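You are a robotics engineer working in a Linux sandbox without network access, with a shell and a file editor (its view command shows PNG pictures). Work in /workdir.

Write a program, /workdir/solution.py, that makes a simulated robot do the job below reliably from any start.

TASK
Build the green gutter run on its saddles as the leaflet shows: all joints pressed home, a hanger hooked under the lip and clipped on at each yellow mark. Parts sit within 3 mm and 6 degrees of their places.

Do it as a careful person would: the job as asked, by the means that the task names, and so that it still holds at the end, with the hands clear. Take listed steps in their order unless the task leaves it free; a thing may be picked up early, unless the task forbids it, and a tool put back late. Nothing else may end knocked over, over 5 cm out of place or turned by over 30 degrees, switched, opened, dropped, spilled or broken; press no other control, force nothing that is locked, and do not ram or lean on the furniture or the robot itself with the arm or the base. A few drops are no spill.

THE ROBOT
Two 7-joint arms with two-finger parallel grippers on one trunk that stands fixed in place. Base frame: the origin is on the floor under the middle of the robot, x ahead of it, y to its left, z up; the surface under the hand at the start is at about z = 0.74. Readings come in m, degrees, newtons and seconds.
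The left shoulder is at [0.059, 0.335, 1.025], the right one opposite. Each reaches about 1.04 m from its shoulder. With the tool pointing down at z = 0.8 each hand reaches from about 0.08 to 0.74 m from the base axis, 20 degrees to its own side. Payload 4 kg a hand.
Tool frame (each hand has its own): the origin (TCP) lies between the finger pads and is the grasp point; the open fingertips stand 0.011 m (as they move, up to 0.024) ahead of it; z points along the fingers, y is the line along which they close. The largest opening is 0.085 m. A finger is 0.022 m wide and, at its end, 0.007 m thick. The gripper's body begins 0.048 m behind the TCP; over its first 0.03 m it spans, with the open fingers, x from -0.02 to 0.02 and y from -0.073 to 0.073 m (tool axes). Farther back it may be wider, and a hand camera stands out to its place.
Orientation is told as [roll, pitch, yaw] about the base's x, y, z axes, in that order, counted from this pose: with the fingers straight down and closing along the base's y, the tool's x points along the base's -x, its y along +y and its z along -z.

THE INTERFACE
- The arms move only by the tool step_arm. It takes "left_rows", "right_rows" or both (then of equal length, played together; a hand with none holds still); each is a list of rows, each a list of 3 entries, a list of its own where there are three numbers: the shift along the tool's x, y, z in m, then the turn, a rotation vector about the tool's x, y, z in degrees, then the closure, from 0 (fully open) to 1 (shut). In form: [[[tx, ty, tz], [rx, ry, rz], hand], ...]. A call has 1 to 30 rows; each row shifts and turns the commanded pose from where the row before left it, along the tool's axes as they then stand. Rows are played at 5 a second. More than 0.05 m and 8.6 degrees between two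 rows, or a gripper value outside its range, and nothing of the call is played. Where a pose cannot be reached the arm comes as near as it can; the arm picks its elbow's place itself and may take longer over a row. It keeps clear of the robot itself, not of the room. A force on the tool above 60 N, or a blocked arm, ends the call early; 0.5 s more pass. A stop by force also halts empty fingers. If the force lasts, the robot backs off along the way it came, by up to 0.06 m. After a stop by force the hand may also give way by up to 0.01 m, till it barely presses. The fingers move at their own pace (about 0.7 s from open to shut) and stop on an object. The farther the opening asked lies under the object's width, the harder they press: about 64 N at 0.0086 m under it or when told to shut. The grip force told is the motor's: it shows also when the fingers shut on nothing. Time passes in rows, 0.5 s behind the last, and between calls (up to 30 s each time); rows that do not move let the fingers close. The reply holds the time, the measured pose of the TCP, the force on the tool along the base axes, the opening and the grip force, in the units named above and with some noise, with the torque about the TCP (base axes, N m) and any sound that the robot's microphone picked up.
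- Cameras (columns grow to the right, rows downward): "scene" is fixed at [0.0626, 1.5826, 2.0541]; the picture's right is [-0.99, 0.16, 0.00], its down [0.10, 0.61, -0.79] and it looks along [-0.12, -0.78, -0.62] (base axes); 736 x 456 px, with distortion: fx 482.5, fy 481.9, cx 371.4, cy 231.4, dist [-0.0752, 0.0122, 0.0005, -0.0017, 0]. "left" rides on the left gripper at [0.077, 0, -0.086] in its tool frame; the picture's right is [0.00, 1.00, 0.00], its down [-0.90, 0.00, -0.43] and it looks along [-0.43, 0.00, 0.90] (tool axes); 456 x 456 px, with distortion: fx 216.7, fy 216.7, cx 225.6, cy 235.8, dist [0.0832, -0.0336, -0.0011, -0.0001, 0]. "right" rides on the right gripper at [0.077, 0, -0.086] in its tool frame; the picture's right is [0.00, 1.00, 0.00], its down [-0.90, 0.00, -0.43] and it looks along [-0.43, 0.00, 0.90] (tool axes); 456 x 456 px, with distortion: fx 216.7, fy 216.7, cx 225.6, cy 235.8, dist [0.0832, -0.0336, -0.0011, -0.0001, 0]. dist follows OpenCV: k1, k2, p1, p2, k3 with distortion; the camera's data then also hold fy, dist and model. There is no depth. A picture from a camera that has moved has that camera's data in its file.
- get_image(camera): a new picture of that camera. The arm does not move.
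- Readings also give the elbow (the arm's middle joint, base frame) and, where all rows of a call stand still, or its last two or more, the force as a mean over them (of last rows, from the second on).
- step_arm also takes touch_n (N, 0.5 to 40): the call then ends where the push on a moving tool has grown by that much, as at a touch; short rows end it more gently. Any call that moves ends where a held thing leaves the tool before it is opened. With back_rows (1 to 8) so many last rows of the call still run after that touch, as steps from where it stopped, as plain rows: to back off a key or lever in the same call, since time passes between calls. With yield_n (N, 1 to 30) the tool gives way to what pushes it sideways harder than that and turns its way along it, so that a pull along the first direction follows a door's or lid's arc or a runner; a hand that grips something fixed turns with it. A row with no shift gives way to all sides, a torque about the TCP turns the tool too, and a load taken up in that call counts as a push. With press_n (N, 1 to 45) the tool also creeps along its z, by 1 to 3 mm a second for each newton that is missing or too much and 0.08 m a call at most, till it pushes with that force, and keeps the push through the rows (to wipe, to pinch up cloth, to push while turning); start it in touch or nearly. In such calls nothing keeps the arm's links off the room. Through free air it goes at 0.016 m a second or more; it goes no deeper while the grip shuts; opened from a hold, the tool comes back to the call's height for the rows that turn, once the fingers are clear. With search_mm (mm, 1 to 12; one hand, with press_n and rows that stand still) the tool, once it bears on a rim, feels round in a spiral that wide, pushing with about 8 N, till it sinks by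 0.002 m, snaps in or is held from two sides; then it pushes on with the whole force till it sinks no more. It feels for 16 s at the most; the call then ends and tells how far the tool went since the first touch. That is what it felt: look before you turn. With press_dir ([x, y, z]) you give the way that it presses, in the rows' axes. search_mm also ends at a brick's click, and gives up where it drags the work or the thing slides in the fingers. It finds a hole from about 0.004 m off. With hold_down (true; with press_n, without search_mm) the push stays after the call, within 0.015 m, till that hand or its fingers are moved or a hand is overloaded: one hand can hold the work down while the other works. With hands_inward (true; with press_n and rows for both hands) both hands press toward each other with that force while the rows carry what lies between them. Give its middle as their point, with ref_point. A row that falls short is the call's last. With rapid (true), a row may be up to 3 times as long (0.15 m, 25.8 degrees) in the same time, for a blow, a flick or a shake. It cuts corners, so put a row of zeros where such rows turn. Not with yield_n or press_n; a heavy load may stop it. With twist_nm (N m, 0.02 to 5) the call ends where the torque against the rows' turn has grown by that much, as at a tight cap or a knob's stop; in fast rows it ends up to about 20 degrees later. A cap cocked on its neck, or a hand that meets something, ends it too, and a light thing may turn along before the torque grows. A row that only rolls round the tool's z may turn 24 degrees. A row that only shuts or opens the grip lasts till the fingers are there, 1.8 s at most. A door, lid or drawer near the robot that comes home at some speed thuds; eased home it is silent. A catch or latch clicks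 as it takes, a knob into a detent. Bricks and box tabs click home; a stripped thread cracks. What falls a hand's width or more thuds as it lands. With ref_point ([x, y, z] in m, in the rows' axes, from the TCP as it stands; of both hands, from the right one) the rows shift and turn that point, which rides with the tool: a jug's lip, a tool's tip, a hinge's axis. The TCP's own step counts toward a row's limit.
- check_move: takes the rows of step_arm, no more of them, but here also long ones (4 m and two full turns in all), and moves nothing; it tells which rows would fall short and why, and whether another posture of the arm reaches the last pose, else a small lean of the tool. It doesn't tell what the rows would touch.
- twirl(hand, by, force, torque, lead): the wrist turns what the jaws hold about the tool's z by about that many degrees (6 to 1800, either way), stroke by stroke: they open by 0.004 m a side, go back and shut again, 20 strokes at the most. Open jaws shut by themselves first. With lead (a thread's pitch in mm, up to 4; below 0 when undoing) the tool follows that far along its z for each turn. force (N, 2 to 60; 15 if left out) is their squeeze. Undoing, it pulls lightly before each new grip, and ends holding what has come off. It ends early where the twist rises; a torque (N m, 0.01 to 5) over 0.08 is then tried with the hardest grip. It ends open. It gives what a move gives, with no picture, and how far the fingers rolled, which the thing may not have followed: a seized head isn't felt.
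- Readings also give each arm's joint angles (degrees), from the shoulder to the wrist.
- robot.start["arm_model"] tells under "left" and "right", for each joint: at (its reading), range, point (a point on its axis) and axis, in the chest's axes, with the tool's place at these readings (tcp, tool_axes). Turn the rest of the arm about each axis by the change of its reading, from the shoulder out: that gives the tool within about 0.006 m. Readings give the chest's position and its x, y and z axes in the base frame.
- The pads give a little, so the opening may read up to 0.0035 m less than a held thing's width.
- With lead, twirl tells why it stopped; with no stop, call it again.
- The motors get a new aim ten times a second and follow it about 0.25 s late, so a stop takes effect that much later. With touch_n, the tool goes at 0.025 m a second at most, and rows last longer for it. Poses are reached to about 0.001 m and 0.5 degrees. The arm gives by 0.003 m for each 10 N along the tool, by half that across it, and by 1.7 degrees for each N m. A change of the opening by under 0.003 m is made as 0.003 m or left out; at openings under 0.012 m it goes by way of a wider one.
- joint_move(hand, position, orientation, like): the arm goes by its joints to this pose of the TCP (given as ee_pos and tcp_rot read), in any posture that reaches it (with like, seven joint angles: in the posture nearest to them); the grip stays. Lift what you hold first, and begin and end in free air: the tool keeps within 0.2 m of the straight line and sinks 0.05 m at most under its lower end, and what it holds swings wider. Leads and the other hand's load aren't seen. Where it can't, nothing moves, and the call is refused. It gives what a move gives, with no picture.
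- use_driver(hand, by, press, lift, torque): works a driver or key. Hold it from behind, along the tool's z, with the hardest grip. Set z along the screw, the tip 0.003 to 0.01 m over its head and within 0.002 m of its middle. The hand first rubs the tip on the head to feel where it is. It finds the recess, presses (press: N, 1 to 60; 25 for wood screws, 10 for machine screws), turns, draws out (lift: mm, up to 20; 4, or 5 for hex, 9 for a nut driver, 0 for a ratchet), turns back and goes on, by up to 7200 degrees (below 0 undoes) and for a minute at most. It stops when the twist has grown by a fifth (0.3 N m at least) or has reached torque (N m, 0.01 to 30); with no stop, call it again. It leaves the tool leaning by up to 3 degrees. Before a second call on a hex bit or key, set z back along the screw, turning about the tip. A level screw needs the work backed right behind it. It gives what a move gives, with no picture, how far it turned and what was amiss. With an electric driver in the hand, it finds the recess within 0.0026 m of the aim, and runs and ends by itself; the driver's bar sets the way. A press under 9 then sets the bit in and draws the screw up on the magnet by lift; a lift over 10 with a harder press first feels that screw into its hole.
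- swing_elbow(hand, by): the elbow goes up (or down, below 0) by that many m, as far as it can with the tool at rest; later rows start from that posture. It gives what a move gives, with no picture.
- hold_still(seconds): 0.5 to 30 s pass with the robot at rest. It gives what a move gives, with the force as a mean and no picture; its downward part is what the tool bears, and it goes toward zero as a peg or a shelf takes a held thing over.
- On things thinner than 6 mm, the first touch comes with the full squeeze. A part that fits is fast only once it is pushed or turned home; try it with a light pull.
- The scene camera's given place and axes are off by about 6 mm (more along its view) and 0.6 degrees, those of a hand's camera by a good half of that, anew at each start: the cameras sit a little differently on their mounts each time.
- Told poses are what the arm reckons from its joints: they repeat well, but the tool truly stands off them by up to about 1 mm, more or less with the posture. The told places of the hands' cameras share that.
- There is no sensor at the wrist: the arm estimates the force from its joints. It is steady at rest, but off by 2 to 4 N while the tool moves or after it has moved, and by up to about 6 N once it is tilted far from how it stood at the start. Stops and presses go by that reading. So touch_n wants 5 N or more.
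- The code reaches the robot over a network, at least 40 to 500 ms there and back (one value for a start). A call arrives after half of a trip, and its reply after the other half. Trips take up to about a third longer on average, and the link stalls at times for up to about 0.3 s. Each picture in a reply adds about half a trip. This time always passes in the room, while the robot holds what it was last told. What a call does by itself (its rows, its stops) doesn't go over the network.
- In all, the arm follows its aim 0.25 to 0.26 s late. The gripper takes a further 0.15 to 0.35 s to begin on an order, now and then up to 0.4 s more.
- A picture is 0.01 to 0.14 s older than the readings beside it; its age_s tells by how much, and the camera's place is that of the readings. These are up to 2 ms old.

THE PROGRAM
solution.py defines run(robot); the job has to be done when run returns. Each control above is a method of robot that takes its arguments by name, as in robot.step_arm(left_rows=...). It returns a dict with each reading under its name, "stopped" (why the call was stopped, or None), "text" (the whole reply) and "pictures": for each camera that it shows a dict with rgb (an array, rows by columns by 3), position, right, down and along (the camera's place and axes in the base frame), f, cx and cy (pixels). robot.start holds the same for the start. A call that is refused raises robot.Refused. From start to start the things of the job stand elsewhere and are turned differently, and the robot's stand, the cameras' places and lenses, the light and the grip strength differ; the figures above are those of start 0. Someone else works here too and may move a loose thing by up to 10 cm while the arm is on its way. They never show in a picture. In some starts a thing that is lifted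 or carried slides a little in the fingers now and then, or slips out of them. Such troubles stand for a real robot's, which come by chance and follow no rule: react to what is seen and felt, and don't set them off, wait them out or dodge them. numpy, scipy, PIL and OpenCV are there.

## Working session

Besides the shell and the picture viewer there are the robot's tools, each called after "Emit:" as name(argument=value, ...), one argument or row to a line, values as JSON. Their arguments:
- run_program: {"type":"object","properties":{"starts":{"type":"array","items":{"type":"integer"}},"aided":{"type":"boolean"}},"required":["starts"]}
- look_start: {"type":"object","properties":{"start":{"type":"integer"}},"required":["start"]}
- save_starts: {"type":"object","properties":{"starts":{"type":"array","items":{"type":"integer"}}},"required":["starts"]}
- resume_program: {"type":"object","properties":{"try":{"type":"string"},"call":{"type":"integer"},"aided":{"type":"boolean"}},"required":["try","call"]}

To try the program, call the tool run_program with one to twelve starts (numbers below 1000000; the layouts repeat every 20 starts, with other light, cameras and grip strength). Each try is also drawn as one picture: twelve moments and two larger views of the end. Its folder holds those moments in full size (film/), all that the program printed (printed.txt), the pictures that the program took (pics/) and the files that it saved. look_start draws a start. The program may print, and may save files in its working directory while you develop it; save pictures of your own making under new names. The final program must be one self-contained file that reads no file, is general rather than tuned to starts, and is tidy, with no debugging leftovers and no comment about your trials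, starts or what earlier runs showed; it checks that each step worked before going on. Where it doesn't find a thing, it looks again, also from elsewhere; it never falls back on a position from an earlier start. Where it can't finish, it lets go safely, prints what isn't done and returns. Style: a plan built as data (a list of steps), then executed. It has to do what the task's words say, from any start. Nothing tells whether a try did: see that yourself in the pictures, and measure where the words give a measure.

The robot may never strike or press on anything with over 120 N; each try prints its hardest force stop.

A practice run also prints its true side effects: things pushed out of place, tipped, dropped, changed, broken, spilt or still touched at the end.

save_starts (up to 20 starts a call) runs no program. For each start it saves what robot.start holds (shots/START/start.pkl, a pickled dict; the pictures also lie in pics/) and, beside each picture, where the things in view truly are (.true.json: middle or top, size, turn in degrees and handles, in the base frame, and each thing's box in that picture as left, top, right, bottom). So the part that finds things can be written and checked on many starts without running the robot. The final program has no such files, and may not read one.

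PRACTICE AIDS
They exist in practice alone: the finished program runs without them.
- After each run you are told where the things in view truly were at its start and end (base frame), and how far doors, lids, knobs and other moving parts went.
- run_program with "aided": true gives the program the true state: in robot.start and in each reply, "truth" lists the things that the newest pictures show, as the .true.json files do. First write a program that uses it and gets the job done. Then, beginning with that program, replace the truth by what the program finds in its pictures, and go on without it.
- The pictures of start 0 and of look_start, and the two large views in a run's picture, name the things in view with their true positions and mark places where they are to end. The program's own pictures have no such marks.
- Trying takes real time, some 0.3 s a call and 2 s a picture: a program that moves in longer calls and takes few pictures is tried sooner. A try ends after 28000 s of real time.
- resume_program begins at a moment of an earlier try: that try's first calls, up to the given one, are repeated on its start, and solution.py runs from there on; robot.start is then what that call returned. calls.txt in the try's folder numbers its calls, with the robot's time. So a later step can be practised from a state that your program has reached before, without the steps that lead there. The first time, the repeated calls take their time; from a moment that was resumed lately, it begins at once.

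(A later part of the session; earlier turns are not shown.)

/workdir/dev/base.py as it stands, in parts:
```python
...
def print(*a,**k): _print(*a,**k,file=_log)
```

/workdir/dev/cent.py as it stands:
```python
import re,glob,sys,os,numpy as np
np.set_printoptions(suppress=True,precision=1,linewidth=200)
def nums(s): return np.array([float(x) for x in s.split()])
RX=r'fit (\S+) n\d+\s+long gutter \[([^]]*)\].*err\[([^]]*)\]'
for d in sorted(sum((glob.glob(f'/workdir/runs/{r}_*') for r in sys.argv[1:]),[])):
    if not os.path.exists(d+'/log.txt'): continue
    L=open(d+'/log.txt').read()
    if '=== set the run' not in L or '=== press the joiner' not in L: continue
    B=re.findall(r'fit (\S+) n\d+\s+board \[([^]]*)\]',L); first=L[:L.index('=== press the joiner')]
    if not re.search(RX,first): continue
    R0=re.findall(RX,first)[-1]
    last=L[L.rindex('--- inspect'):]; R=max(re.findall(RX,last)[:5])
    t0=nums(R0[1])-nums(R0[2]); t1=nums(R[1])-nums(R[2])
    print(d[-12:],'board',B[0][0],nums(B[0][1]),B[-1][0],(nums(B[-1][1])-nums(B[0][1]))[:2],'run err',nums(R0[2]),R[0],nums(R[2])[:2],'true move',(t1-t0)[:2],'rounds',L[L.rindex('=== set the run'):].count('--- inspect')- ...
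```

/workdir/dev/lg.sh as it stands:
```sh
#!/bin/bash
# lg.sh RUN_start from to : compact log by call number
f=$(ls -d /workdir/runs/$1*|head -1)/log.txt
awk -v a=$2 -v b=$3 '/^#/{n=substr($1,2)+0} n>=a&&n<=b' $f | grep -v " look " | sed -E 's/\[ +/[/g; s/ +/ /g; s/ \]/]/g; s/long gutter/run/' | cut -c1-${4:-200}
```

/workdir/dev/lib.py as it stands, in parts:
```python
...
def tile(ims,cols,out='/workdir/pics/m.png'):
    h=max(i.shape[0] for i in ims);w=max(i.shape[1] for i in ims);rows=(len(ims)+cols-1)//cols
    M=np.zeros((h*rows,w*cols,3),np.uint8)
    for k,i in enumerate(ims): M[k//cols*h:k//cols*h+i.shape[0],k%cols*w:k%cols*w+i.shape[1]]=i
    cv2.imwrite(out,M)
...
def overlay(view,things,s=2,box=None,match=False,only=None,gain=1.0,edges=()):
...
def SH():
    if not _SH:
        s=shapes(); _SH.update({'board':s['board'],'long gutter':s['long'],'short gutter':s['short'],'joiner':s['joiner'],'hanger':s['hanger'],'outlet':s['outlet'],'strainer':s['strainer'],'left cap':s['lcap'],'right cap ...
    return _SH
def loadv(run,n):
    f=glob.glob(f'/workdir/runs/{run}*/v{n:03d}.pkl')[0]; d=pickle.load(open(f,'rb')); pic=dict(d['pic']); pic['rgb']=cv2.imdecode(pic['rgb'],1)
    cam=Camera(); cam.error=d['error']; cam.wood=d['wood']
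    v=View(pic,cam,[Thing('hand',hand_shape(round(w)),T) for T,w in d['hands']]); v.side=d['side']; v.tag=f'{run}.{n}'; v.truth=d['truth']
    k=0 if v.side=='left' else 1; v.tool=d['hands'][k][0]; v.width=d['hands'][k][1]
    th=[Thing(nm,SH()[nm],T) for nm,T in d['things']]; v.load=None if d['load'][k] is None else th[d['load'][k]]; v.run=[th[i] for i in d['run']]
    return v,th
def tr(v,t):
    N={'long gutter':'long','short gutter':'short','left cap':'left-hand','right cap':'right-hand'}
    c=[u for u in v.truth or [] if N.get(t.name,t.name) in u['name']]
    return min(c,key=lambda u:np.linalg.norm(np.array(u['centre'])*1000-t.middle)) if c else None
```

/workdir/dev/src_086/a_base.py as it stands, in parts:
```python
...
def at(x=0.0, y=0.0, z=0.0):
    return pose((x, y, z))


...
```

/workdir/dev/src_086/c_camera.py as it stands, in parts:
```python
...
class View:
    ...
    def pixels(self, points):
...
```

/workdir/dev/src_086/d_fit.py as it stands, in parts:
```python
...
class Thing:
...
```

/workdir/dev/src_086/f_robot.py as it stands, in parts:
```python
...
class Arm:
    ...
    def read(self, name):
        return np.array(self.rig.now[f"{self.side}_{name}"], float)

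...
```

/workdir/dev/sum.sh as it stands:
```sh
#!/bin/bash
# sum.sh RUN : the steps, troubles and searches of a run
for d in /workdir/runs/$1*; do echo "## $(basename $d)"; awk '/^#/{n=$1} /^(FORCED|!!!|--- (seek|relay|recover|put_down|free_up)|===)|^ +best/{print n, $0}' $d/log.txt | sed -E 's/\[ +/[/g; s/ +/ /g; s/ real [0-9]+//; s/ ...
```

```bash
cd /workdir; dev/sum.sh 088_start333; dev/sum.sh 088_start323; dev/sum.sh 088_start324; python3 dev/cent.py 088
```

```text
## 088_start333
 === find the board and the parts (state 0)
#5 best 0.61  long gutter [520.5 97.7 832.7] [0.8 -0.7 -0. ] err[-0.5 -2.3 -0.3] y-90.0 t0
#23 best 0.48  joiner [-162.7 -255.8 10.4] [0.1 -0.1 -0.2] err[0.3 0.2 -0.6] y0.0 t90
#23 best 0.86  short gutter [-162.2 -429.7 8. ] [-0.2 0.3 0. ] err[0.8 0.3 -1. ] y0.0 t90
#23 best 0.76  hanger [-162.1 -159.8 -16.5] [-0.1 -0.1 -0.1] err[0.9 0.2 -1.5] y-90.0 t1
#23 best 0.73  hanger [-153.9 -69. -16.5] [-0.1 0. -14.3] err[1.1 -0. -1.5] y-104.0 t1
#23 best 0.74  hanger [-162.4 -10.3 -16.5] [-0.1 0.1 -0.1] err[0.6 -0.3 -1.5] y-90.0 t1
#23 best 0.78  outlet [-127.3 52.4 -20.2] [0. -0. -174.7] err[-0.3 -0.6 -0.2] y-84.0 t0
#23 best 0.60  strainer [-0.1 338.2 1. ] [-0. -0. 38.5] err[-0.1 -0.8 0. ] y147.0 t0
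#29 === press the joiner onto the long gutter (state 29)
#63 === press the short gutter into the joiner (state 63)
#106 === find the yellow marks (state 106)
#108 === hook and clip on hanger 1 (state 108)
#143 === hook and clip on hanger 2 (state 143)
#180 === hook and clip on hanger 3 (state 180)
#217 === press the outlet into its hole (state 217)
#251 === set the strainer into the outlet (state 251)
#260 !!! put_strainer Trouble the strainer has slipped out of the hand
#260 --- recover []
#269 === set the strainer into the outlet (state 269)
#269 --- seek ['strainer']
#277 best 0.40  strainer [6.2 65.7 1. ] [0. 0. -124.1] err[1.2 5.7 -29. ] y175.0 t94
#277 best 0.53  strainer [1.6 56. 21.1] [171.1 14.9 51.9] moved[-4.6 -9.6 20.1] err[-3.4 -4. -8.9] y175.0 t94
#277 --- free_up ['strainer']
#277 --- relay ['strainer']
#277 !!! free_up Trouble there is no way to take the strainer
#277 !!! take Trouble there is no way to take the strainer
#277 !!! put_strainer Trouble there is no way to take the strainer
#277 --- recover []
#284 === set the strainer into the outlet (state 284)
#284 --- free_up ['strainer']
#284 --- relay ['strainer']
#284 !!! free_up Trouble there is no way to take the strainer
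#284 !!! take Trouble there is no way to take the strainer
#284 !!! put_strainer Trouble there is no way to take the strainer
#284 --- recover []
#291 === set the strainer into the outlet (state 291)
#291 --- free_up ['strainer']
#291 --- relay ['strainer']
#291 !!! free_up Trouble there is no way to take the strainer
#291 !!! take Trouble there is no way to take the strainer
#291 !!! put_strainer Trouble there is no way to take the strainer
#291 --- recover []
#298 === set the strainer into the outlet (state 298)
#298 --- free_up ['strainer']
#298 --- relay ['strainer']
#298 !!! free_up Trouble there is no way to take the strainer
#298 !!! take Trouble there is no way to take the strainer
#298 !!! put_strainer Trouble there is no way to take the strainer
## 088_start323
 === find the board and the parts (state 0)
#5 best 0.59  long gutter [621.2 51. 832.8] [0.2 0.2 -0.1] err[1.2 1. -0.2] y-90.0 t0
#23 best 0.41  joiner [-162.2 -255.8 10. ] [0.2 0. 0.1] err[0.8 0.2 -1. ] y0.0 t90
#23 best 0.86  short gutter [-161.1 -429.7 7.6] [0.1 0.6 0.1] err[1.9 0.3 -1.4] y0.0 t90
#23 best 0.71  hanger [-161.9 -160.1 -16.9] [-0.1 -0. 0.1] err[1.1 -0.1 -1.9] y-90.0 t1
#23 best 0.71  hanger [-161.9 -9.9 -16.9] [0. -0.1 0.1] err[1.1 0.1 -1.9] y-90.0 t1
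#23 best 0.69  hanger [-161.8 -85. -16.9] [-0.1 -0.1 0. ] err[1.2 0. -1.9] y-90.0 t1
#23 best 0.81  outlet [-113.5 78.3 -20.6] [0.1 -0. 172.9] err[0.5 0.3 -0.6] y105.0 t0
#23 best 0.63  strainer [-21.1 349.9 0.6] [0.1 0. -91.3] err[0.9 0.9 -0.4] y30.0 t0
#29 === press the joiner onto the long gutter (state 29)
#61 === press the short gutter into the joiner (state 61)
#75 !!! put_short Trouble the short gutter has slipped out of the hand
#75 --- recover []
#108 === press the short gutter into the joiner (state 108)
#108 --- seek ['short gutter']
#116 best 0.82  short gutter [-151. -429.3 7.6] [-0.2 -0.1 0.3] err[2. 0.7 -1.4] y0.0 t90
#129 !!! put_short Trouble the short gutter has slipped out of the hand
#129 --- recover []
#138 === press the short gutter into the joiner (state 138)
#138 --- seek ['short gutter']
#146 best 0.82  short gutter [-124.3 -403.7 7.6] [-0.1 0.4 -0.9] err[1.7 0.3 -1.4] y-1.0 t90
#185 === find the yellow marks (state 185)
#187 === hook and clip on hanger 1 (state 187)
#224 === hook and clip on hanger 2 (state 224)
#261 === hook and clip on hanger 3 (state 261)
#285 !!! put_hanger Trouble the hanger is not seen in the hand
#285 --- recover []
#287 --- put_down ['left']
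#300 === hook and clip on hanger 3 (state 300)
#300 --- seek ['hanger']
#308 best 0.73  hanger [-159.9 196.2 -16.9] [0. 0.1 0.4] err[1.1 0.2 -1.9] y-90.0 t1
#341 === press the outlet into its hole (state 341)
#376 === set the strainer into the outlet (state 376)
#400 === press on the left cap (state 400)
#431 === press on the right cap (state 431)
#463 === set the run in its place on the saddles (state 463)
## 088_start324
 === find the board and the parts (state 0)
#5 best 0.48  long gutter [620.7 101.1 832.7] [-0.3 -1.3 -0.2] err[0.7 1.1 -0.3] y-90.0 t0
#23 best 0.51  joiner [-162.2 -255. 11. ] [0.1 -0. -0.2] err[0.8 1. -0. ] y0.0 t90
#23 best 0.84  short gutter [-161.3 -428.6 8.6] [0. 0.3 -0. ] err[1.7 1.4 -0.4] y0.0 t90
#23 best 0.79  hanger [-162.4 -83.9 -16. ] [0. -0. -0.1] err[0.6 1.1 -1. ] y-90.0 t1
#23 best 0.77  hanger [-162. -159. -16.] [-0. -0.1 -0.1] err[1. 1. -1.] y-90.0 t1
#23 best 0.76  hanger [-162.6 -8.9 -16. ] [0.1 -0. 0.1] err[0.4 1.1 -1. ] y-90.0 t1
#23 best 0.85  outlet [-139.3 74.3 -19.6] [0.1 -0.1 -177.6] err[-0.3 1.3 0.4] y11.0 t0
#23 best 0.68  strainer [7.8 339.8 1.6] [-0.1 0. -121.2] err[-0.2 1.8 0.6] y115.0 t0
#29 === press the joiner onto the long gutter (state 29)
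#59 === press the short gutter into the joiner (state 59)
#98 === find the yellow marks (state 98)
#100 === hook and clip on hanger 1 (state 100)
#142 === hook and clip on hanger 2 (state 142)
#183 === hook and clip on hanger 3 (state 183)
#221 === press the outlet into its hole (state 221)
#254 === set the strainer into the outlet (state 254)
#278 === press on the left cap (state 278)
#310 === press on the right cap (state 310)
#375 !!! put_cap Trouble the right cap does not snap
#375 --- recover []
#380 --- put_down ['right']
#422 === press on the right cap (state 422)
#422 --- seek ['right cap']
#430 --- free_up ['right cap']
#430 --- relay ['right cap']
#452 --- seek ['right cap']
#493 === set the run in its place on the saddles (state 493)
088_start322 board 0.76 [ -70.4 -100.1  -20.9] 0.99 [ 1.4 -0.4] run err [ 1.2 -0.  -1.6] 0.60 [ 0.4 -0.5] true move [1. 0.] rounds 1
088_start323 board 0.74 [-69.7 -99.1 -20.6] 0.99 [ 1.1 -0.1] run err [ 1.7  0.5 -1.4] 0.52 [1.7 0.8] true move [ 0. -1.] rounds 1
088_start324 board 0.73 [-70.3 -98.  -19.6] 0.98 [1.1 0.1] run err [ 1.   1.3 -0.4] 0.68 [0.7 0.9] true move [1. 0.] rounds 1
088_start325 board 0.78 [-70.2 -99.8 -20.8] 0.99 [ 1.  -0.6] run err [-0.2 -0.1 -1.5] 0.63 [ 0.8 -0.7] true move [-1.  0.] rounds 1
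088_start326 board 0.72 [ -70.3 -100.7  -20.1] 0.99 [ 0.6 -0.6] run err [-0.1 -0.9 -0.9] 0.68 [ 0.1 -1.3] true move [0. 0.] rounds 1
```

View /workdir/runs/088_start333/film.png

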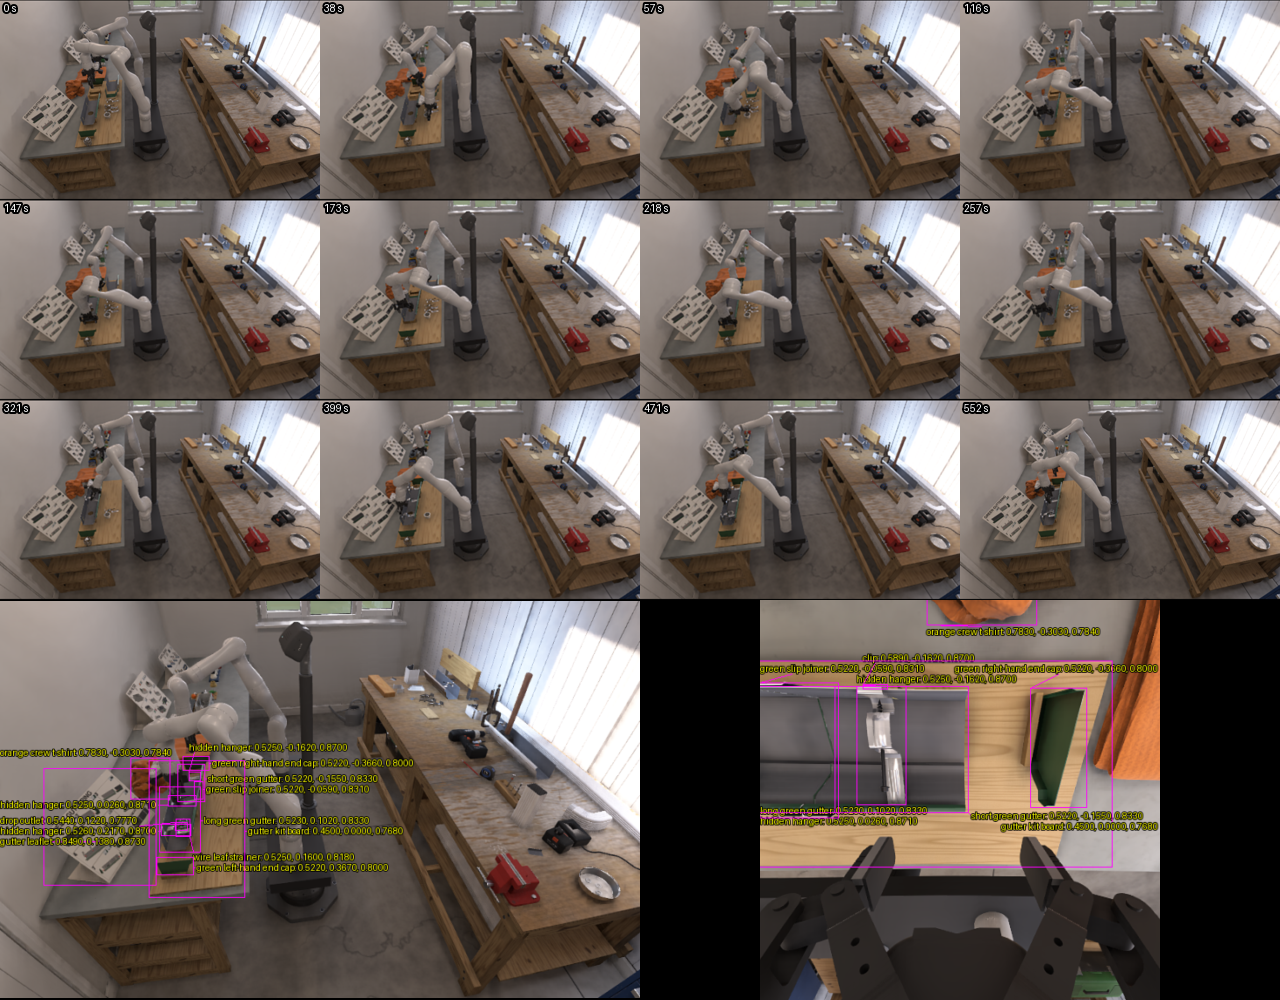

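```bash
cd /workdir; dev/lg.sh 088_start333 251 278 190; cat > /tmp/t.py <<'E'
exec(open('/workdir/dev/lib.py').read())
ims=[]
for n in (271,273,275,277):
    v,th=loadv('088_start333',n); t=tr(v,Thing('strainer',SH()['strainer'],at(525,160,780))); print(t)
    uv=v.pixels(np.array(t['centre'])*1000).astype(int); ims.append(overlay(v,[],4,(max(uv[0]-80,0),max(uv[1]-80,0),uv[0]+80,uv[1]+80)))
tile(ims,2)
E
python3 /tmp/t.py
```

```text
#251 [453] L[24.2 21.3 127.4][-0. -0.1 179.7] F[0 1 0] w45.3 d0.2 
=== set the strainer into the outlet (state 251)
--- put_strainer ['strainer'] real 746
--- take [] real 746
#252 [454] L[24.2 21.3 127.1][0. 0. 179.7] F[0 0 0] w85.3 d0.5 
#253 [458] L[-6.4 342.8 65.4][-5.9 -7.8 143.4] F[0 0 0] w85.3 d0.2 
 fit 0.73 n96 strainer [0.1 338.3 1.] [0. -0. -36.4] moved[0.2 0.1 -0.] err[0.1 -0.7 0.] y147.0 t0
#255 [460] L[-6.2 342.9 65.7][-5.9 -7.8 143.4] F[0 0 0] w72.5 d0.4 
#256 [461] L[-5.6 342.7 62.6][-6.1 -8.3 143.4] F[0 0 0] w72.5 d0.2 
#257 [463] L[-0.2 338.4 20.8][-6. -8.4 143.8] F[0 1 0] w72.5 d0.6 
#258 [465] L[0. 338.3 21.7][-5.8 -8.1 143.9] F[0 0 1] w55.5 d0.4 
#260 [471] L[25.4 21. 157.6][-0. -9.8 179.8] F[0 1 0] w52.7 d1.5 stopped in row 20 (left hand): the held thing left the tool; the commanded pose is now the 
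!!! put_strainer Trouble the strainer has slipped out of the hand
--- recover [] real 768
#261 [472] L[25.5 21.1 157.6][-0.1 -9.8 179.8] F[1 1 0] w53.3 d0.1 R[-90.2 -550. 246.8][-0.1 -0.1 180.] F[0 -1 0] w0.0 d0.8 
#262 [474] L[25.5 21.1 157.6][-0.1 -9.8 179.8] F[0 1 0] w85.3 d0.0 
#263 [475] R[-90.3 -550. 246.9][-0.1 -0.1 180.] F[0 -1 0] w84.9 d0.1 
--- centre_run [6] real 773
--- inspect [] real 773
#264 [479] L[-115.2 149.4 167.5][0. -25. 180.3] F[-1 1 0] w85.3 d0.5 R[-115.4 -199.2 167.3][-0. -24.8 180.] F[-1 1 1] w84.9 d1.1 
#267 [482] L[-33. 59.6 200.][0.1 0. 180.1] F[0 1 -1] w85.3 d0.5 R[-32.8 -340.4 200.][-0.1 0. 180.] F[0 0 -1] w84.9 d0.5 
 fit 0.88 n975 board [-69.8 -100.9 -20.2] [0. -0. 0.] moved[0.2 -0.5 -0.] 
 fit 0.91 n912 run [3.6 1.4 44.] [0. -0. -0.1] moved[2.2 -0.2 0.] err[0.6 -0.6 -1.] y-90.0 t0
=== set the strainer into the outlet (state 269)
--- put_strainer ['strainer'] real 782
--- seek ['strainer'] real 782
#270 [488] L[25.5 26.1 176.7][-10. -0. 270.1] F[0 0 0] w85.3 d0.1 
#272 [493] L[-93.3 20.5 140.][0.2 -24.9 179.8] F[-1 1 0] w85.3 d1.2 
#274 [496] L[31.2 21.9 176.8][-0.3 10.1 180.] F[0 1 0] w85.3 d1.1 
#276 [500] L[25.2 15.8 177.1][10. -0.2 90.2] F[1 0 0] w85.3 d0.4 
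 fit 0.69 n1190 run [3.1 1. 44.] [0. -0. -0.2] moved[-0.4 -0.4 -0.] err[0.1 -1. -1.] y-90.0 t0
 best 0.40 n233 [0.4, 0.03, 0.32] strainer [6.2 65.7 1.] [0. 0. -124.1] err[1.2 5.7 -29.] y175.0 t94
 best 0.53 n328 [0.02, 0.47, 0.46, 0.52, 0.49, 0.44, 0.52, 0.51, 0.5, 0.48, 0.53] strainer [1.6 56. 21.1] [171.1 14.9 51.9] moved[-4.6 -9.6 20.1] err[-3.4 -4. -8.9] y175.0 t94
--- take [] real 808
--- free_up ['strainer'] real 808
--- relay ['strainer'] real 808
!!! free_up Trouble there is no way to take the strainer
!!! take Trouble there is no way to take the strainer
!!! put_strainer Trouble there is no way to take the strainer
--- recover [] real 810
#278 [514] L[25.3 15.9 177.2][10. -0.1 90.3] F[1 0 0] w85.3 d0.2 R[-33. -340.1 200.1][-0.1 -0. 180.1] F[-1 0 0] w84.9 d0.3 
--- centre_run [6] real 818
--- inspect [] real 818
{'name': 'wire leaf strainer', 'centre': [0.525, 0.16, 0.818], 'size': [0.056, 0.056, 0.075], 'yaw': 175.0, 'tilt': 94, 'foot_top_z': [0.785, 0.851]}
{'name': 'wire leaf strainer', 'centre': [0.525, 0.16, 0.818], 'size': [0.056, 0.056, 0.075], 'yaw': 175.0, 'tilt': 94, 'foot_top_z': [0.785, 0.851]}
{'name': 'wire leaf strainer', 'centre': [0.525, 0.16, 0.818], 'size': [0.056, 0.056, 0.075], 'yaw': 175.0, 'tilt': 94, 'foot_top_z': [0.785, 0.851]}
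{'name': 'wire leaf strainer', 'centre': [0.525, 0.16, 0.818], 'size': [0.056, 0.056, 0.075], 'yaw': 175.0, 'tilt': 94, 'foot_top_z': [0.785, 0.851]}
```

View /workdir/pics/m.png

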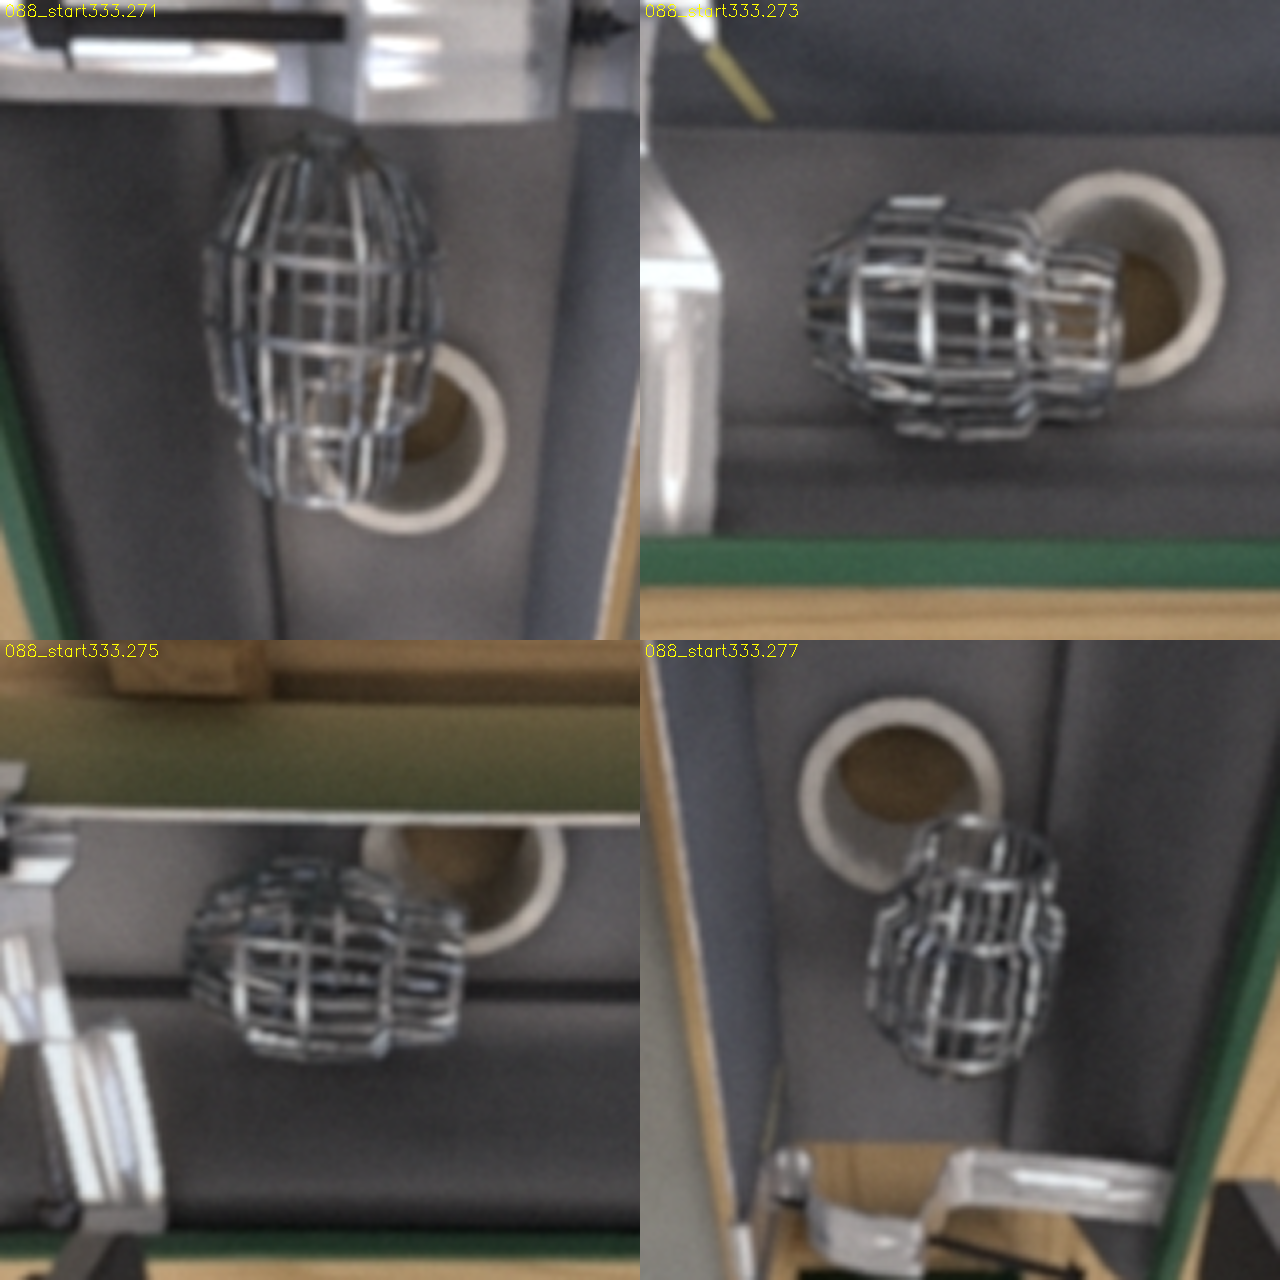

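```bash
cd /workdir; for d in runs/0[5-8]*_start*; do [ -f $d/log.txt ] || continue; if grep -q "=== find the board" $d/log.txt && ! grep -q FORCED $d/log.txt; then echo "$(basename $d) $(grep -E '^!!! put_' $d/log.txt | sed -E 's/!!! put_[a-z]* Trouble //; s/the //g; s/has slipped out of hand/OUT/' | tr '\n' ';' | cut -c1-170) $(grep -c 'keeps\|carry_cap' $d/log.txt | grep -v '^0')"; fi; done
```

```text
051_start22 outlet does not go in; 
051_start24  
053_start3 joiner does not snap;joiner OUT; 
053_start4  
053_start5 joiner does not snap;short gutter catches on way in;right hand does not reach its place;right cap does not snap;right hand does not reach its place;right hand does not re 
053_start6 short gutter OUT;hanger OUT; 
055_start12 outlet does not go in;outlet does not go in;outlet does not go in;outlet does not go in;outlet does not go in; 
055_start14  
055_start15 short gutter does not sink into its saddles;short gutter does not sink into its saddles;short gutter does not sink into its saddles;short gutter does not sink into its sa 
055_start8 joiner OUT;short gutter does not snap;left cap does not snap; 
057_start12 strainer cannot be taken;strainer cannot be taken;right cap is not in sight;there is no way to take strainer;there is no way to take strainer; 
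057_start15  
057_start16  
057_start8  
059_start12  
059_start17 a joint has come apart;short gutter catches on way in; 
059_start18  
059_start19  
062_start10  
062_start11  
062_start13  
062_start19  
062_start9  
076_start303  
077_start17  
077_start200  
077_start301  
077_start303  
078_start302 joiner OUT;strainer OUT; 
078_start304  
078_start305  
078_start306 hanger does not clip on;right hand does not reach its place;a joint has come apart;right hand does not reach its place;right hand does not reach its place;right hand does 
078_start307  
078_start308  
078_start309  
078_start310  
078_start311  
078_start312  
083_start311  
083_start313 right cap catches on way in;right cap catches on way in;a move was stopped: stopped in row 1 (right hand): force on tool passed its limit at 60 N (readings are from after 
083_start314 outlet does not go in; 
083_start315  
083_start316 a joint has come apart; 
083_start332  
087_start317  
087_start318  
087_start319  
087_start320  
087_start321  
087_start333 short gutter OUT; 
088_start322  
088_start323 short gutter OUT;short gutter OUT;hanger is not seen in hand; 
088_start324 right cap does not snap; 
088_start325  
088_start326  
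088_start333 strainer OUT;there is no way to take strainer;there is no way to take strainer;there is no way to take strainer;there is no way to take strainer; 
```

```bash
cd /workdir; dev/lg.sh 088_start324 310 382 170
```

```text
#310 [503] L[19.3 167.1 139.5][0.3 0.2 180.1] F[-2 -1 -1] w14.9 d0.2 R[10.9 -370.5 139.4][1. -0.4 90.6] F[0 2 -3] w85.3 d0.6 
=== press on the right cap (state 310)
--- put_cap ['right cap'] real 827
--- take [] real 827
#311 [508] R[-47.7 -514.9 98.3][30. 0.1 179.7] F[-1 0 0] w85.3 d1.1 
 fit 0.71 n89 right cap [2.2 -463.9 10.3] [-2.2 -0. 0.1] moved[0.5 0.3 0.] err[0.2 1.1 -1.7] y0.0 t90
#313 [510] R[19.2 -467.5 80.1][-2. -0. 180.3] F[0 1 -2] w85.3 d0.6 
#314 [512] R[19.2 -467.7 80.1][-2. -0. 180.2] F[0 2 -2] w20.0 d0.2 
#315 [513] R[19.1 -467.4 77.9][-2. -0. 180.2] F[1 1 -1] w20.0 d0.3 
#316 [516] R[18.9 -468.9 35.3][-2.5 0.1 180.2] F[1 2 -2] w19.7 d0.4 
#317 [517] R[19. -468.8 35.5][-2.5 0.1 180.2] F[2 1 -1] w2.4 d0.2 
#318 [520] R[18.6 -466.7 66.6][-2.8 -0.3 179.9] F[1 -2 -4] w2.4 d73.8 stopped in row 3 (right hand): the force on the tool changed by as much as was asked; the 
#319 [521] R[19.7 -468.3 65.1][-1.8 0.1 180.4] F[2 -1 -3] w2.4 d1.1 
#320 [523] R[20. -468.7 46.1][-2.1 -0. 180.1] F[1 0 0] w2.4 d12.5 stopped in row 1 (right hand): the force on the tool changed by as much as was asked; the 
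#321 [524] R[19.7 -467.3 45.9][-1.6 -0.1 180.1] F[1 0 -2] w12.7 d1.4 
#322 [525] R[18.5 -467.2 35.6][-1.6 -0. 180.1] F[2 0 0] w12.7 d1.8 
#323 [526] R[18.8 -469.8 35.8][-2. 0.1 180.1] F[3 0 -3] w12.7 d0.9 
#324 [527] R[18.8 -469.7 35.8][-2. 0.1 180.1] F[3 0 -4] w2.4 d0.8 
#325 [533] R[19.8 -393.1 65.6][-0. 0.1 180.2] F[1 -2 -2] w2.4 d0.5 
#326 [534] L[19.3 166.6 139.6][0.3 0.3 180.1] F[-3 0 0] w85.3 d0.5 
#327 [539] L[-30.2 -263. 199.1][-38. 0.1 179.8] F[-3 0 3] w85.3 d0.4 
 fit 0.72 n186 run [2.4 6.4 44.6] [0. 0. 0.] moved[-1. 1.3 0.] err[-0.6 1.4 -0.4] y-90.0 t0
 best 0.64 n95 [0.64] right cap [4.2 -387.2 38.5] [0.4 0.1 0.3] moved[1. 0. -2.2] err[0.2 -0.2 -3.5] y0.0 t90
--- hold ['left'] real 880
#329 [541] L[-30.5 -263.9 199.6][-38. 0.2 179.7] F[-4 0 3] w19.7 d1.1 
#330 [545] L[14.9 167. 123.1][-0.1 0.2 180.3] F[-2 0 0] w19.7 d1.8 
#331 [546] L[17. 167.5 125.8][-0.3 -0.3 179.8] F[-2 0 0] w19.7 d0.4 
#332 [548] L[15.8 168. 77.5][0.2 -0. 179.9] F[-4 1 0] w19.7 d1.0 
#333 [550] L[15.8 167.9 77.8][0.1 -0.1 179.9] F[-4 1 0] w2.4 d0.9 
#334 [551] R[16.8 -369.1 68.1][-0. 0. 180.3] F[1 -1 -3] w2.4 d0.7 
#335 [552] R[17.2 -367.9 67.8][-0. 0. 180.3] F[1 -1 -3] w2.4 d0.8 
#336 [554] R[17.5 -348.3 67.8][-0.1 0.1 180.3] F[1 0 2] w2.4 d0.5 
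#337 [556] R[17.6 -348.2 73.1][-0. 0. 180.3] F[0 1 0] w2.4 d0.5 
--- squeeze ['right cap'] real 911
#338 [557] L[16.1 167.9 77.8][0.3 0. 180.] F[-1 4 0] w2.4 d4.2 R[17.7 -347.4 72.8][-0.3 0. 179.7] F[1 -4 0] w2.4 d3.2 
#339 [559] L[16.1 167.8 77.8][0.5 0. 180.2] F[-1 9 0] w2.4 d7.5 R[17.8 -347.2 72.8][-0.5 0. 179.8] F[0 -8 1] w2.4 d6.4 
#340 [560] L[16.1 167.7 77.8][0.7 0. 180.3] F[-2 12 1] w2.4 d10.7 R[17.9 -347.2 72.7][-0.5 -0.1 179.9] F[0 -12 2] w2.4 d9.6 
#341 [562] L[16.1 167.5 77.8][0.8 0. 180.4] F[-2 16 1] w2.7 d13.9 R[18.1 -347.4 72.6][-0.3 -0.1 179.8] F[-1 -16 2] w2.4 d13.3 
#342 [563] L[16.5 167.6 77.8][0.9 0. 180.5] F[-3 20 2] w2.7 d17.3 R[18.4 -347.4 72.6][-0.5 0. 179.7] F[-1 -20 3] w2.4 d16.7 
#343 [564] L[16.4 167.6 77.8][1. 0. 180.6] F[-4 23 2] w2.7 d21.0 R[18.4 -347.4 72.5][-0.3 -0.1 179.8] F[0 -23 2] w2.4 d20.3 
#344 [566] L[16.5 167.4 77.9][1.2 0. 180.7] F[-5 28 2] w2.7 d24.8 R[18.6 -347.6 72.5][-0.6 0. 179.7] F[-1 -28 2] w2.4 d24.5 
#345 [567] L[16.5 167.3 77.9][1.3 0.1 180.8] F[-5 33 3] w3.2 d28.3 R[18.8 -347.7 72.4][-0.6 0. 179.7] F[-1 -32 3] w2.4 d28.3 
#346 [568] L[16.5 167.2 77.9][1.4 0. 180.9] F[-6 36 3] w3.2 d31.6 R[19. -347.8 72.3][-0.6 -0.2 180.] F[0 -33 4] w2.4 d31.7 
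#347 [570] L[16.7 167.1 78.][1.6 0.2 180.8] F[-8 39 5] w3.2 d35.5 R[19.5 -347.3 72.3][-0.9 -0.1 180.] F[-3 -34 4] w2.4 d35.2 
#348 [572] L[16.5 167.2 77.9][1.1 0. 180.5] F[0 0 1] w2.7 d39.6 R[19.5 -348. 72.5][-0.9 -0.1 180.1] F[0 0 1] w2.4 d39.9 stopped in row 4 (right hand): the arm was blocked
#349 [573] L[16.6 167.2 78.][1. 0.1 180.4] F[-2 1 2] w2.7 d0.1 R[20.1 -348. 72.2][-0.9 -0.1 180.2] F[-1 0 2] w2.4 d0.7 
#350 [574] R[20. -347.7 76.2][-0.9 -0.1 180.1] F[0 -1 0] w2.4 d1.0 
--- squeeze ['right cap'] real 959
#351 [575] L[16.6 167.4 78.][1.1 0.1 180.5] F[-1 4 2] w2.7 d3.0 R[20. -347.4 76.3][-1.1 -0.2 180.] F[-1 -3 0] w2.4 d2.3 
#352 [577] L[16.7 167.5 78.][1.2 0.1 180.6] F[-2 8 2] w2.7 d6.6 R[20.1 -347.2 76.3][-1.3 -0.2 179.9] F[-1 -6 0] w2.4 d5.6 
#353 [578] L[16.8 167.4 78.][1.3 0.2 180.7] F[-2 13 4] w3.2 d10.5 R[20.3 -347.2 76.4][-1.1 0. 180.] F[-2 -11 1] w2.4 d9.6 
#354 [580] L[16.9 167.3 78.1][1.5 0.3 180.8] F[-4 18 5] w3.2 d14.1 R[20.5 -347.3 76.3][-1.4 0.2 179.9] F[-2 -14 1] w2.4 d13.3 
#355 [581] L[16.8 167.3 78.][1.6 0.2 180.9] F[-4 22 5] w3.2 d17.4 R[20.4 -347.2 76.1][-1.4 0. 179.7] F[-1 -20 3] w2.4 d16.6 
#356 [582] L[16.8 167.2 78.][1.6 0.2 180.9] F[-4 25 4] w3.2 d20.2 R[20.5 -347.3 76.1][-1.3 -0.1 180.] F[-2 -22 2] w2.4 d19.5 
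#357 [584] L[17. 167.1 78.1][1.8 0.3 181.] F[-4 30 5] w3.2 d23.7 R[20.8 -347.3 76.1][-1.2 0. 179.9] F[-4 -26 3] w2.4 d23.2 
#358 [585] L[16.9 167.2 78.2][1.9 0.4 181.1] F[-5 34 6] w3.5 d27.2 R[20.9 -347.2 76.1][-1.4 0. 179.8] F[-4 -30 4] w2.4 d26.5 
#359 [586] L[16.8 167.1 78.1][2.1 0.3 181.2] F[-6 38 6] w3.5 d30.7 R[20.9 -347.3 75.9][-1.3 -0.2 180.] F[-2 -31 4] w2.4 d30.2 
#360 [588] L[17.1 166.9 78.3][2.4 0.5 181.2] F[-8 40 6] w3.5 d34.6 R[21.1 -347.2 75.9][-1.9 -0.2 180.1] F[-5 -32 4] w2.4 d34.1 
#361 [590] L[17. 166.9 78.3][1.5 0.4 180.6] F[0 1 0] w3.2 d38.5 R[21.6 -348.1 75.8][-1.9 -0.3 180.1] F[1 0 -1] w2.4 d39.0 stopped in row 4 (right hand): the arm was block
#362 [591] L[17.1 166.9 78.4][1.5 0.5 180.6] F[-1 2 0] w3.2 d0.1 R[22.5 -348. 75.][-1.9 -0.3 180.2] F[0 1 1] w2.4 d1.2 
#363 [592] R[21.9 -347.8 79.6][-2. -0.2 180.1] F[0 -2 0] w2.4 d0.8 
--- squeeze ['right cap'] real 1004
#364 [594] L[17.1 167. 78.4][1.6 0.4 180.7] F[-1 5 0] w3.2 d2.0 R[21.8 -347.7 79.7][-2.1 -0.3 180.1] F[1 -3 0] w2.4 d1.7 
#365 [595] L[17.2 167. 78.3][1.6 0.5 180.8] F[-1 8 2] w3.2 d5.6 R[21.9 -347.4 80.][-2.4 -0.2 180.] F[0 -7 0] w2.4 d4.8 
#366 [596] L[17.1 166.9 78.2][1.7 0.4 180.8] F[-2 12 3] w3.2 d9.1 R[21.8 -347.5 79.9][-2.3 -0.4 180.] F[0 -11 1] w2.4 d8.5 
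#367 [598] L[17.4 166.9 78.4][1.9 0.7 180.9] F[-3 16 3] w3.5 d12.7 R[22.2 -347.4 80.1][-2.3 -0.1 179.9] F[-2 -16 2] w2.4 d12.1 
#368 [599] L[17.3 166.8 78.4][2.1 0.6 181.] F[-4 20 3] w3.5 d16.2 R[22.1 -347.4 80.][-2.2 -0.3 179.8] F[-2 -19 2] w2.4 d15.6 
#369 [601] L[17.6 166.6 78.5][2.3 0.8 181.2] F[-4 24 3] w3.5 d19.8 R[22.5 -347.5 80.][-2.4 0. 179.9] F[-2 -24 2] w2.4 d19.5 
#370 [602] L[17.6 166.5 78.4][2.4 0.8 181.3] F[-8 28 5] w3.5 d23.2 R[22.4 -347.4 79.9][-2.4 -0.2 179.9] F[-2 -26 2] w2.7 d22.9 
#371 [603] L[17.6 166.4 78.4][2.6 0.8 181.4] F[-7 32 6] w4.1 d27.1 R[22.5 -347.5 79.9][-2.2 -0.2 179.8] F[-2 -32 1] w2.7 d27.0 
#372 [605] L[17.7 166.3 78.4][2.9 0.9 181.6] F[-9 36 7] w4.1 d30.7 R[22.7 -347.4 79.9][-2.5 -0.3 180.1] F[-4 -34 2] w2.7 d30.7 
#373 [606] L[17.9 166.2 78.5][3.2 1. 181.6] F[-11 38 8] w4.1 d34.6 R[23. -347.4 79.9][-2.8 -0.3 180.1] F[-5 -34 3] w2.7 d34.7 
#374 [608] L[18.3 166.2 79.1][2.1 1. 180.8] F[-3 1 1] w3.5 d38.7 R[24.2 -348.1 79.][-2.7 -0.3 180.1] F[1 1 2] w2.4 d39.4 stopped in row 4 (right hand): the arm was blocke
#375 [609] L[18.3 166.3 79.][2. 1. 180.8] F[-3 1 2] w3.5 d0.1 R[23.8 -348.1 79.4][-2.7 -0.3 180.1] F[0 0 1] w2.4 d0.6 
!!! put_cap Trouble the right cap does not snap
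--- recover [] real 1046
#376 [611] L[17.9 166.4 78.6][1.4 0.9 180.3] F[1 -1 2] w18.1 d0.6 
#377 [613] L[20.1 161. 148.1][4. 1.1 181.3] F[3 -2 -1] w18.1 d3.9 
#378 [618] R[20. -388.4 69.7][0.9 0. 180.8] F[0 6 8] w3.2 d6.1 
#379 [619] L[20. 161. 148.1][4. 1.2 181.3] F[3 -2 -1] w18.1 d3.9 R[19.6 -391.3 135.][0. -0.1 180.5] F[0 2 2] w2.4 d4.9 
#380 [621] L[20. 161. 148.1][4. 1.2 181.3] F[2 -2 -1] w85.3 d0.0 
--- put_down ['right'] real 1068
--- set_down ['right'] real 1068
#381 [623] R[18.6 -469.8 94.1][0. 0. 180.] F[0 1 4] w2.4 d0.9 
#382 [624] R[18.8 -469.8 94.][0.1 0. 180.] F[-1 2 2] w2.4 d57.6 stopped in row 1 (right hand): the force on the tool changed by as much as was asked; the 
```

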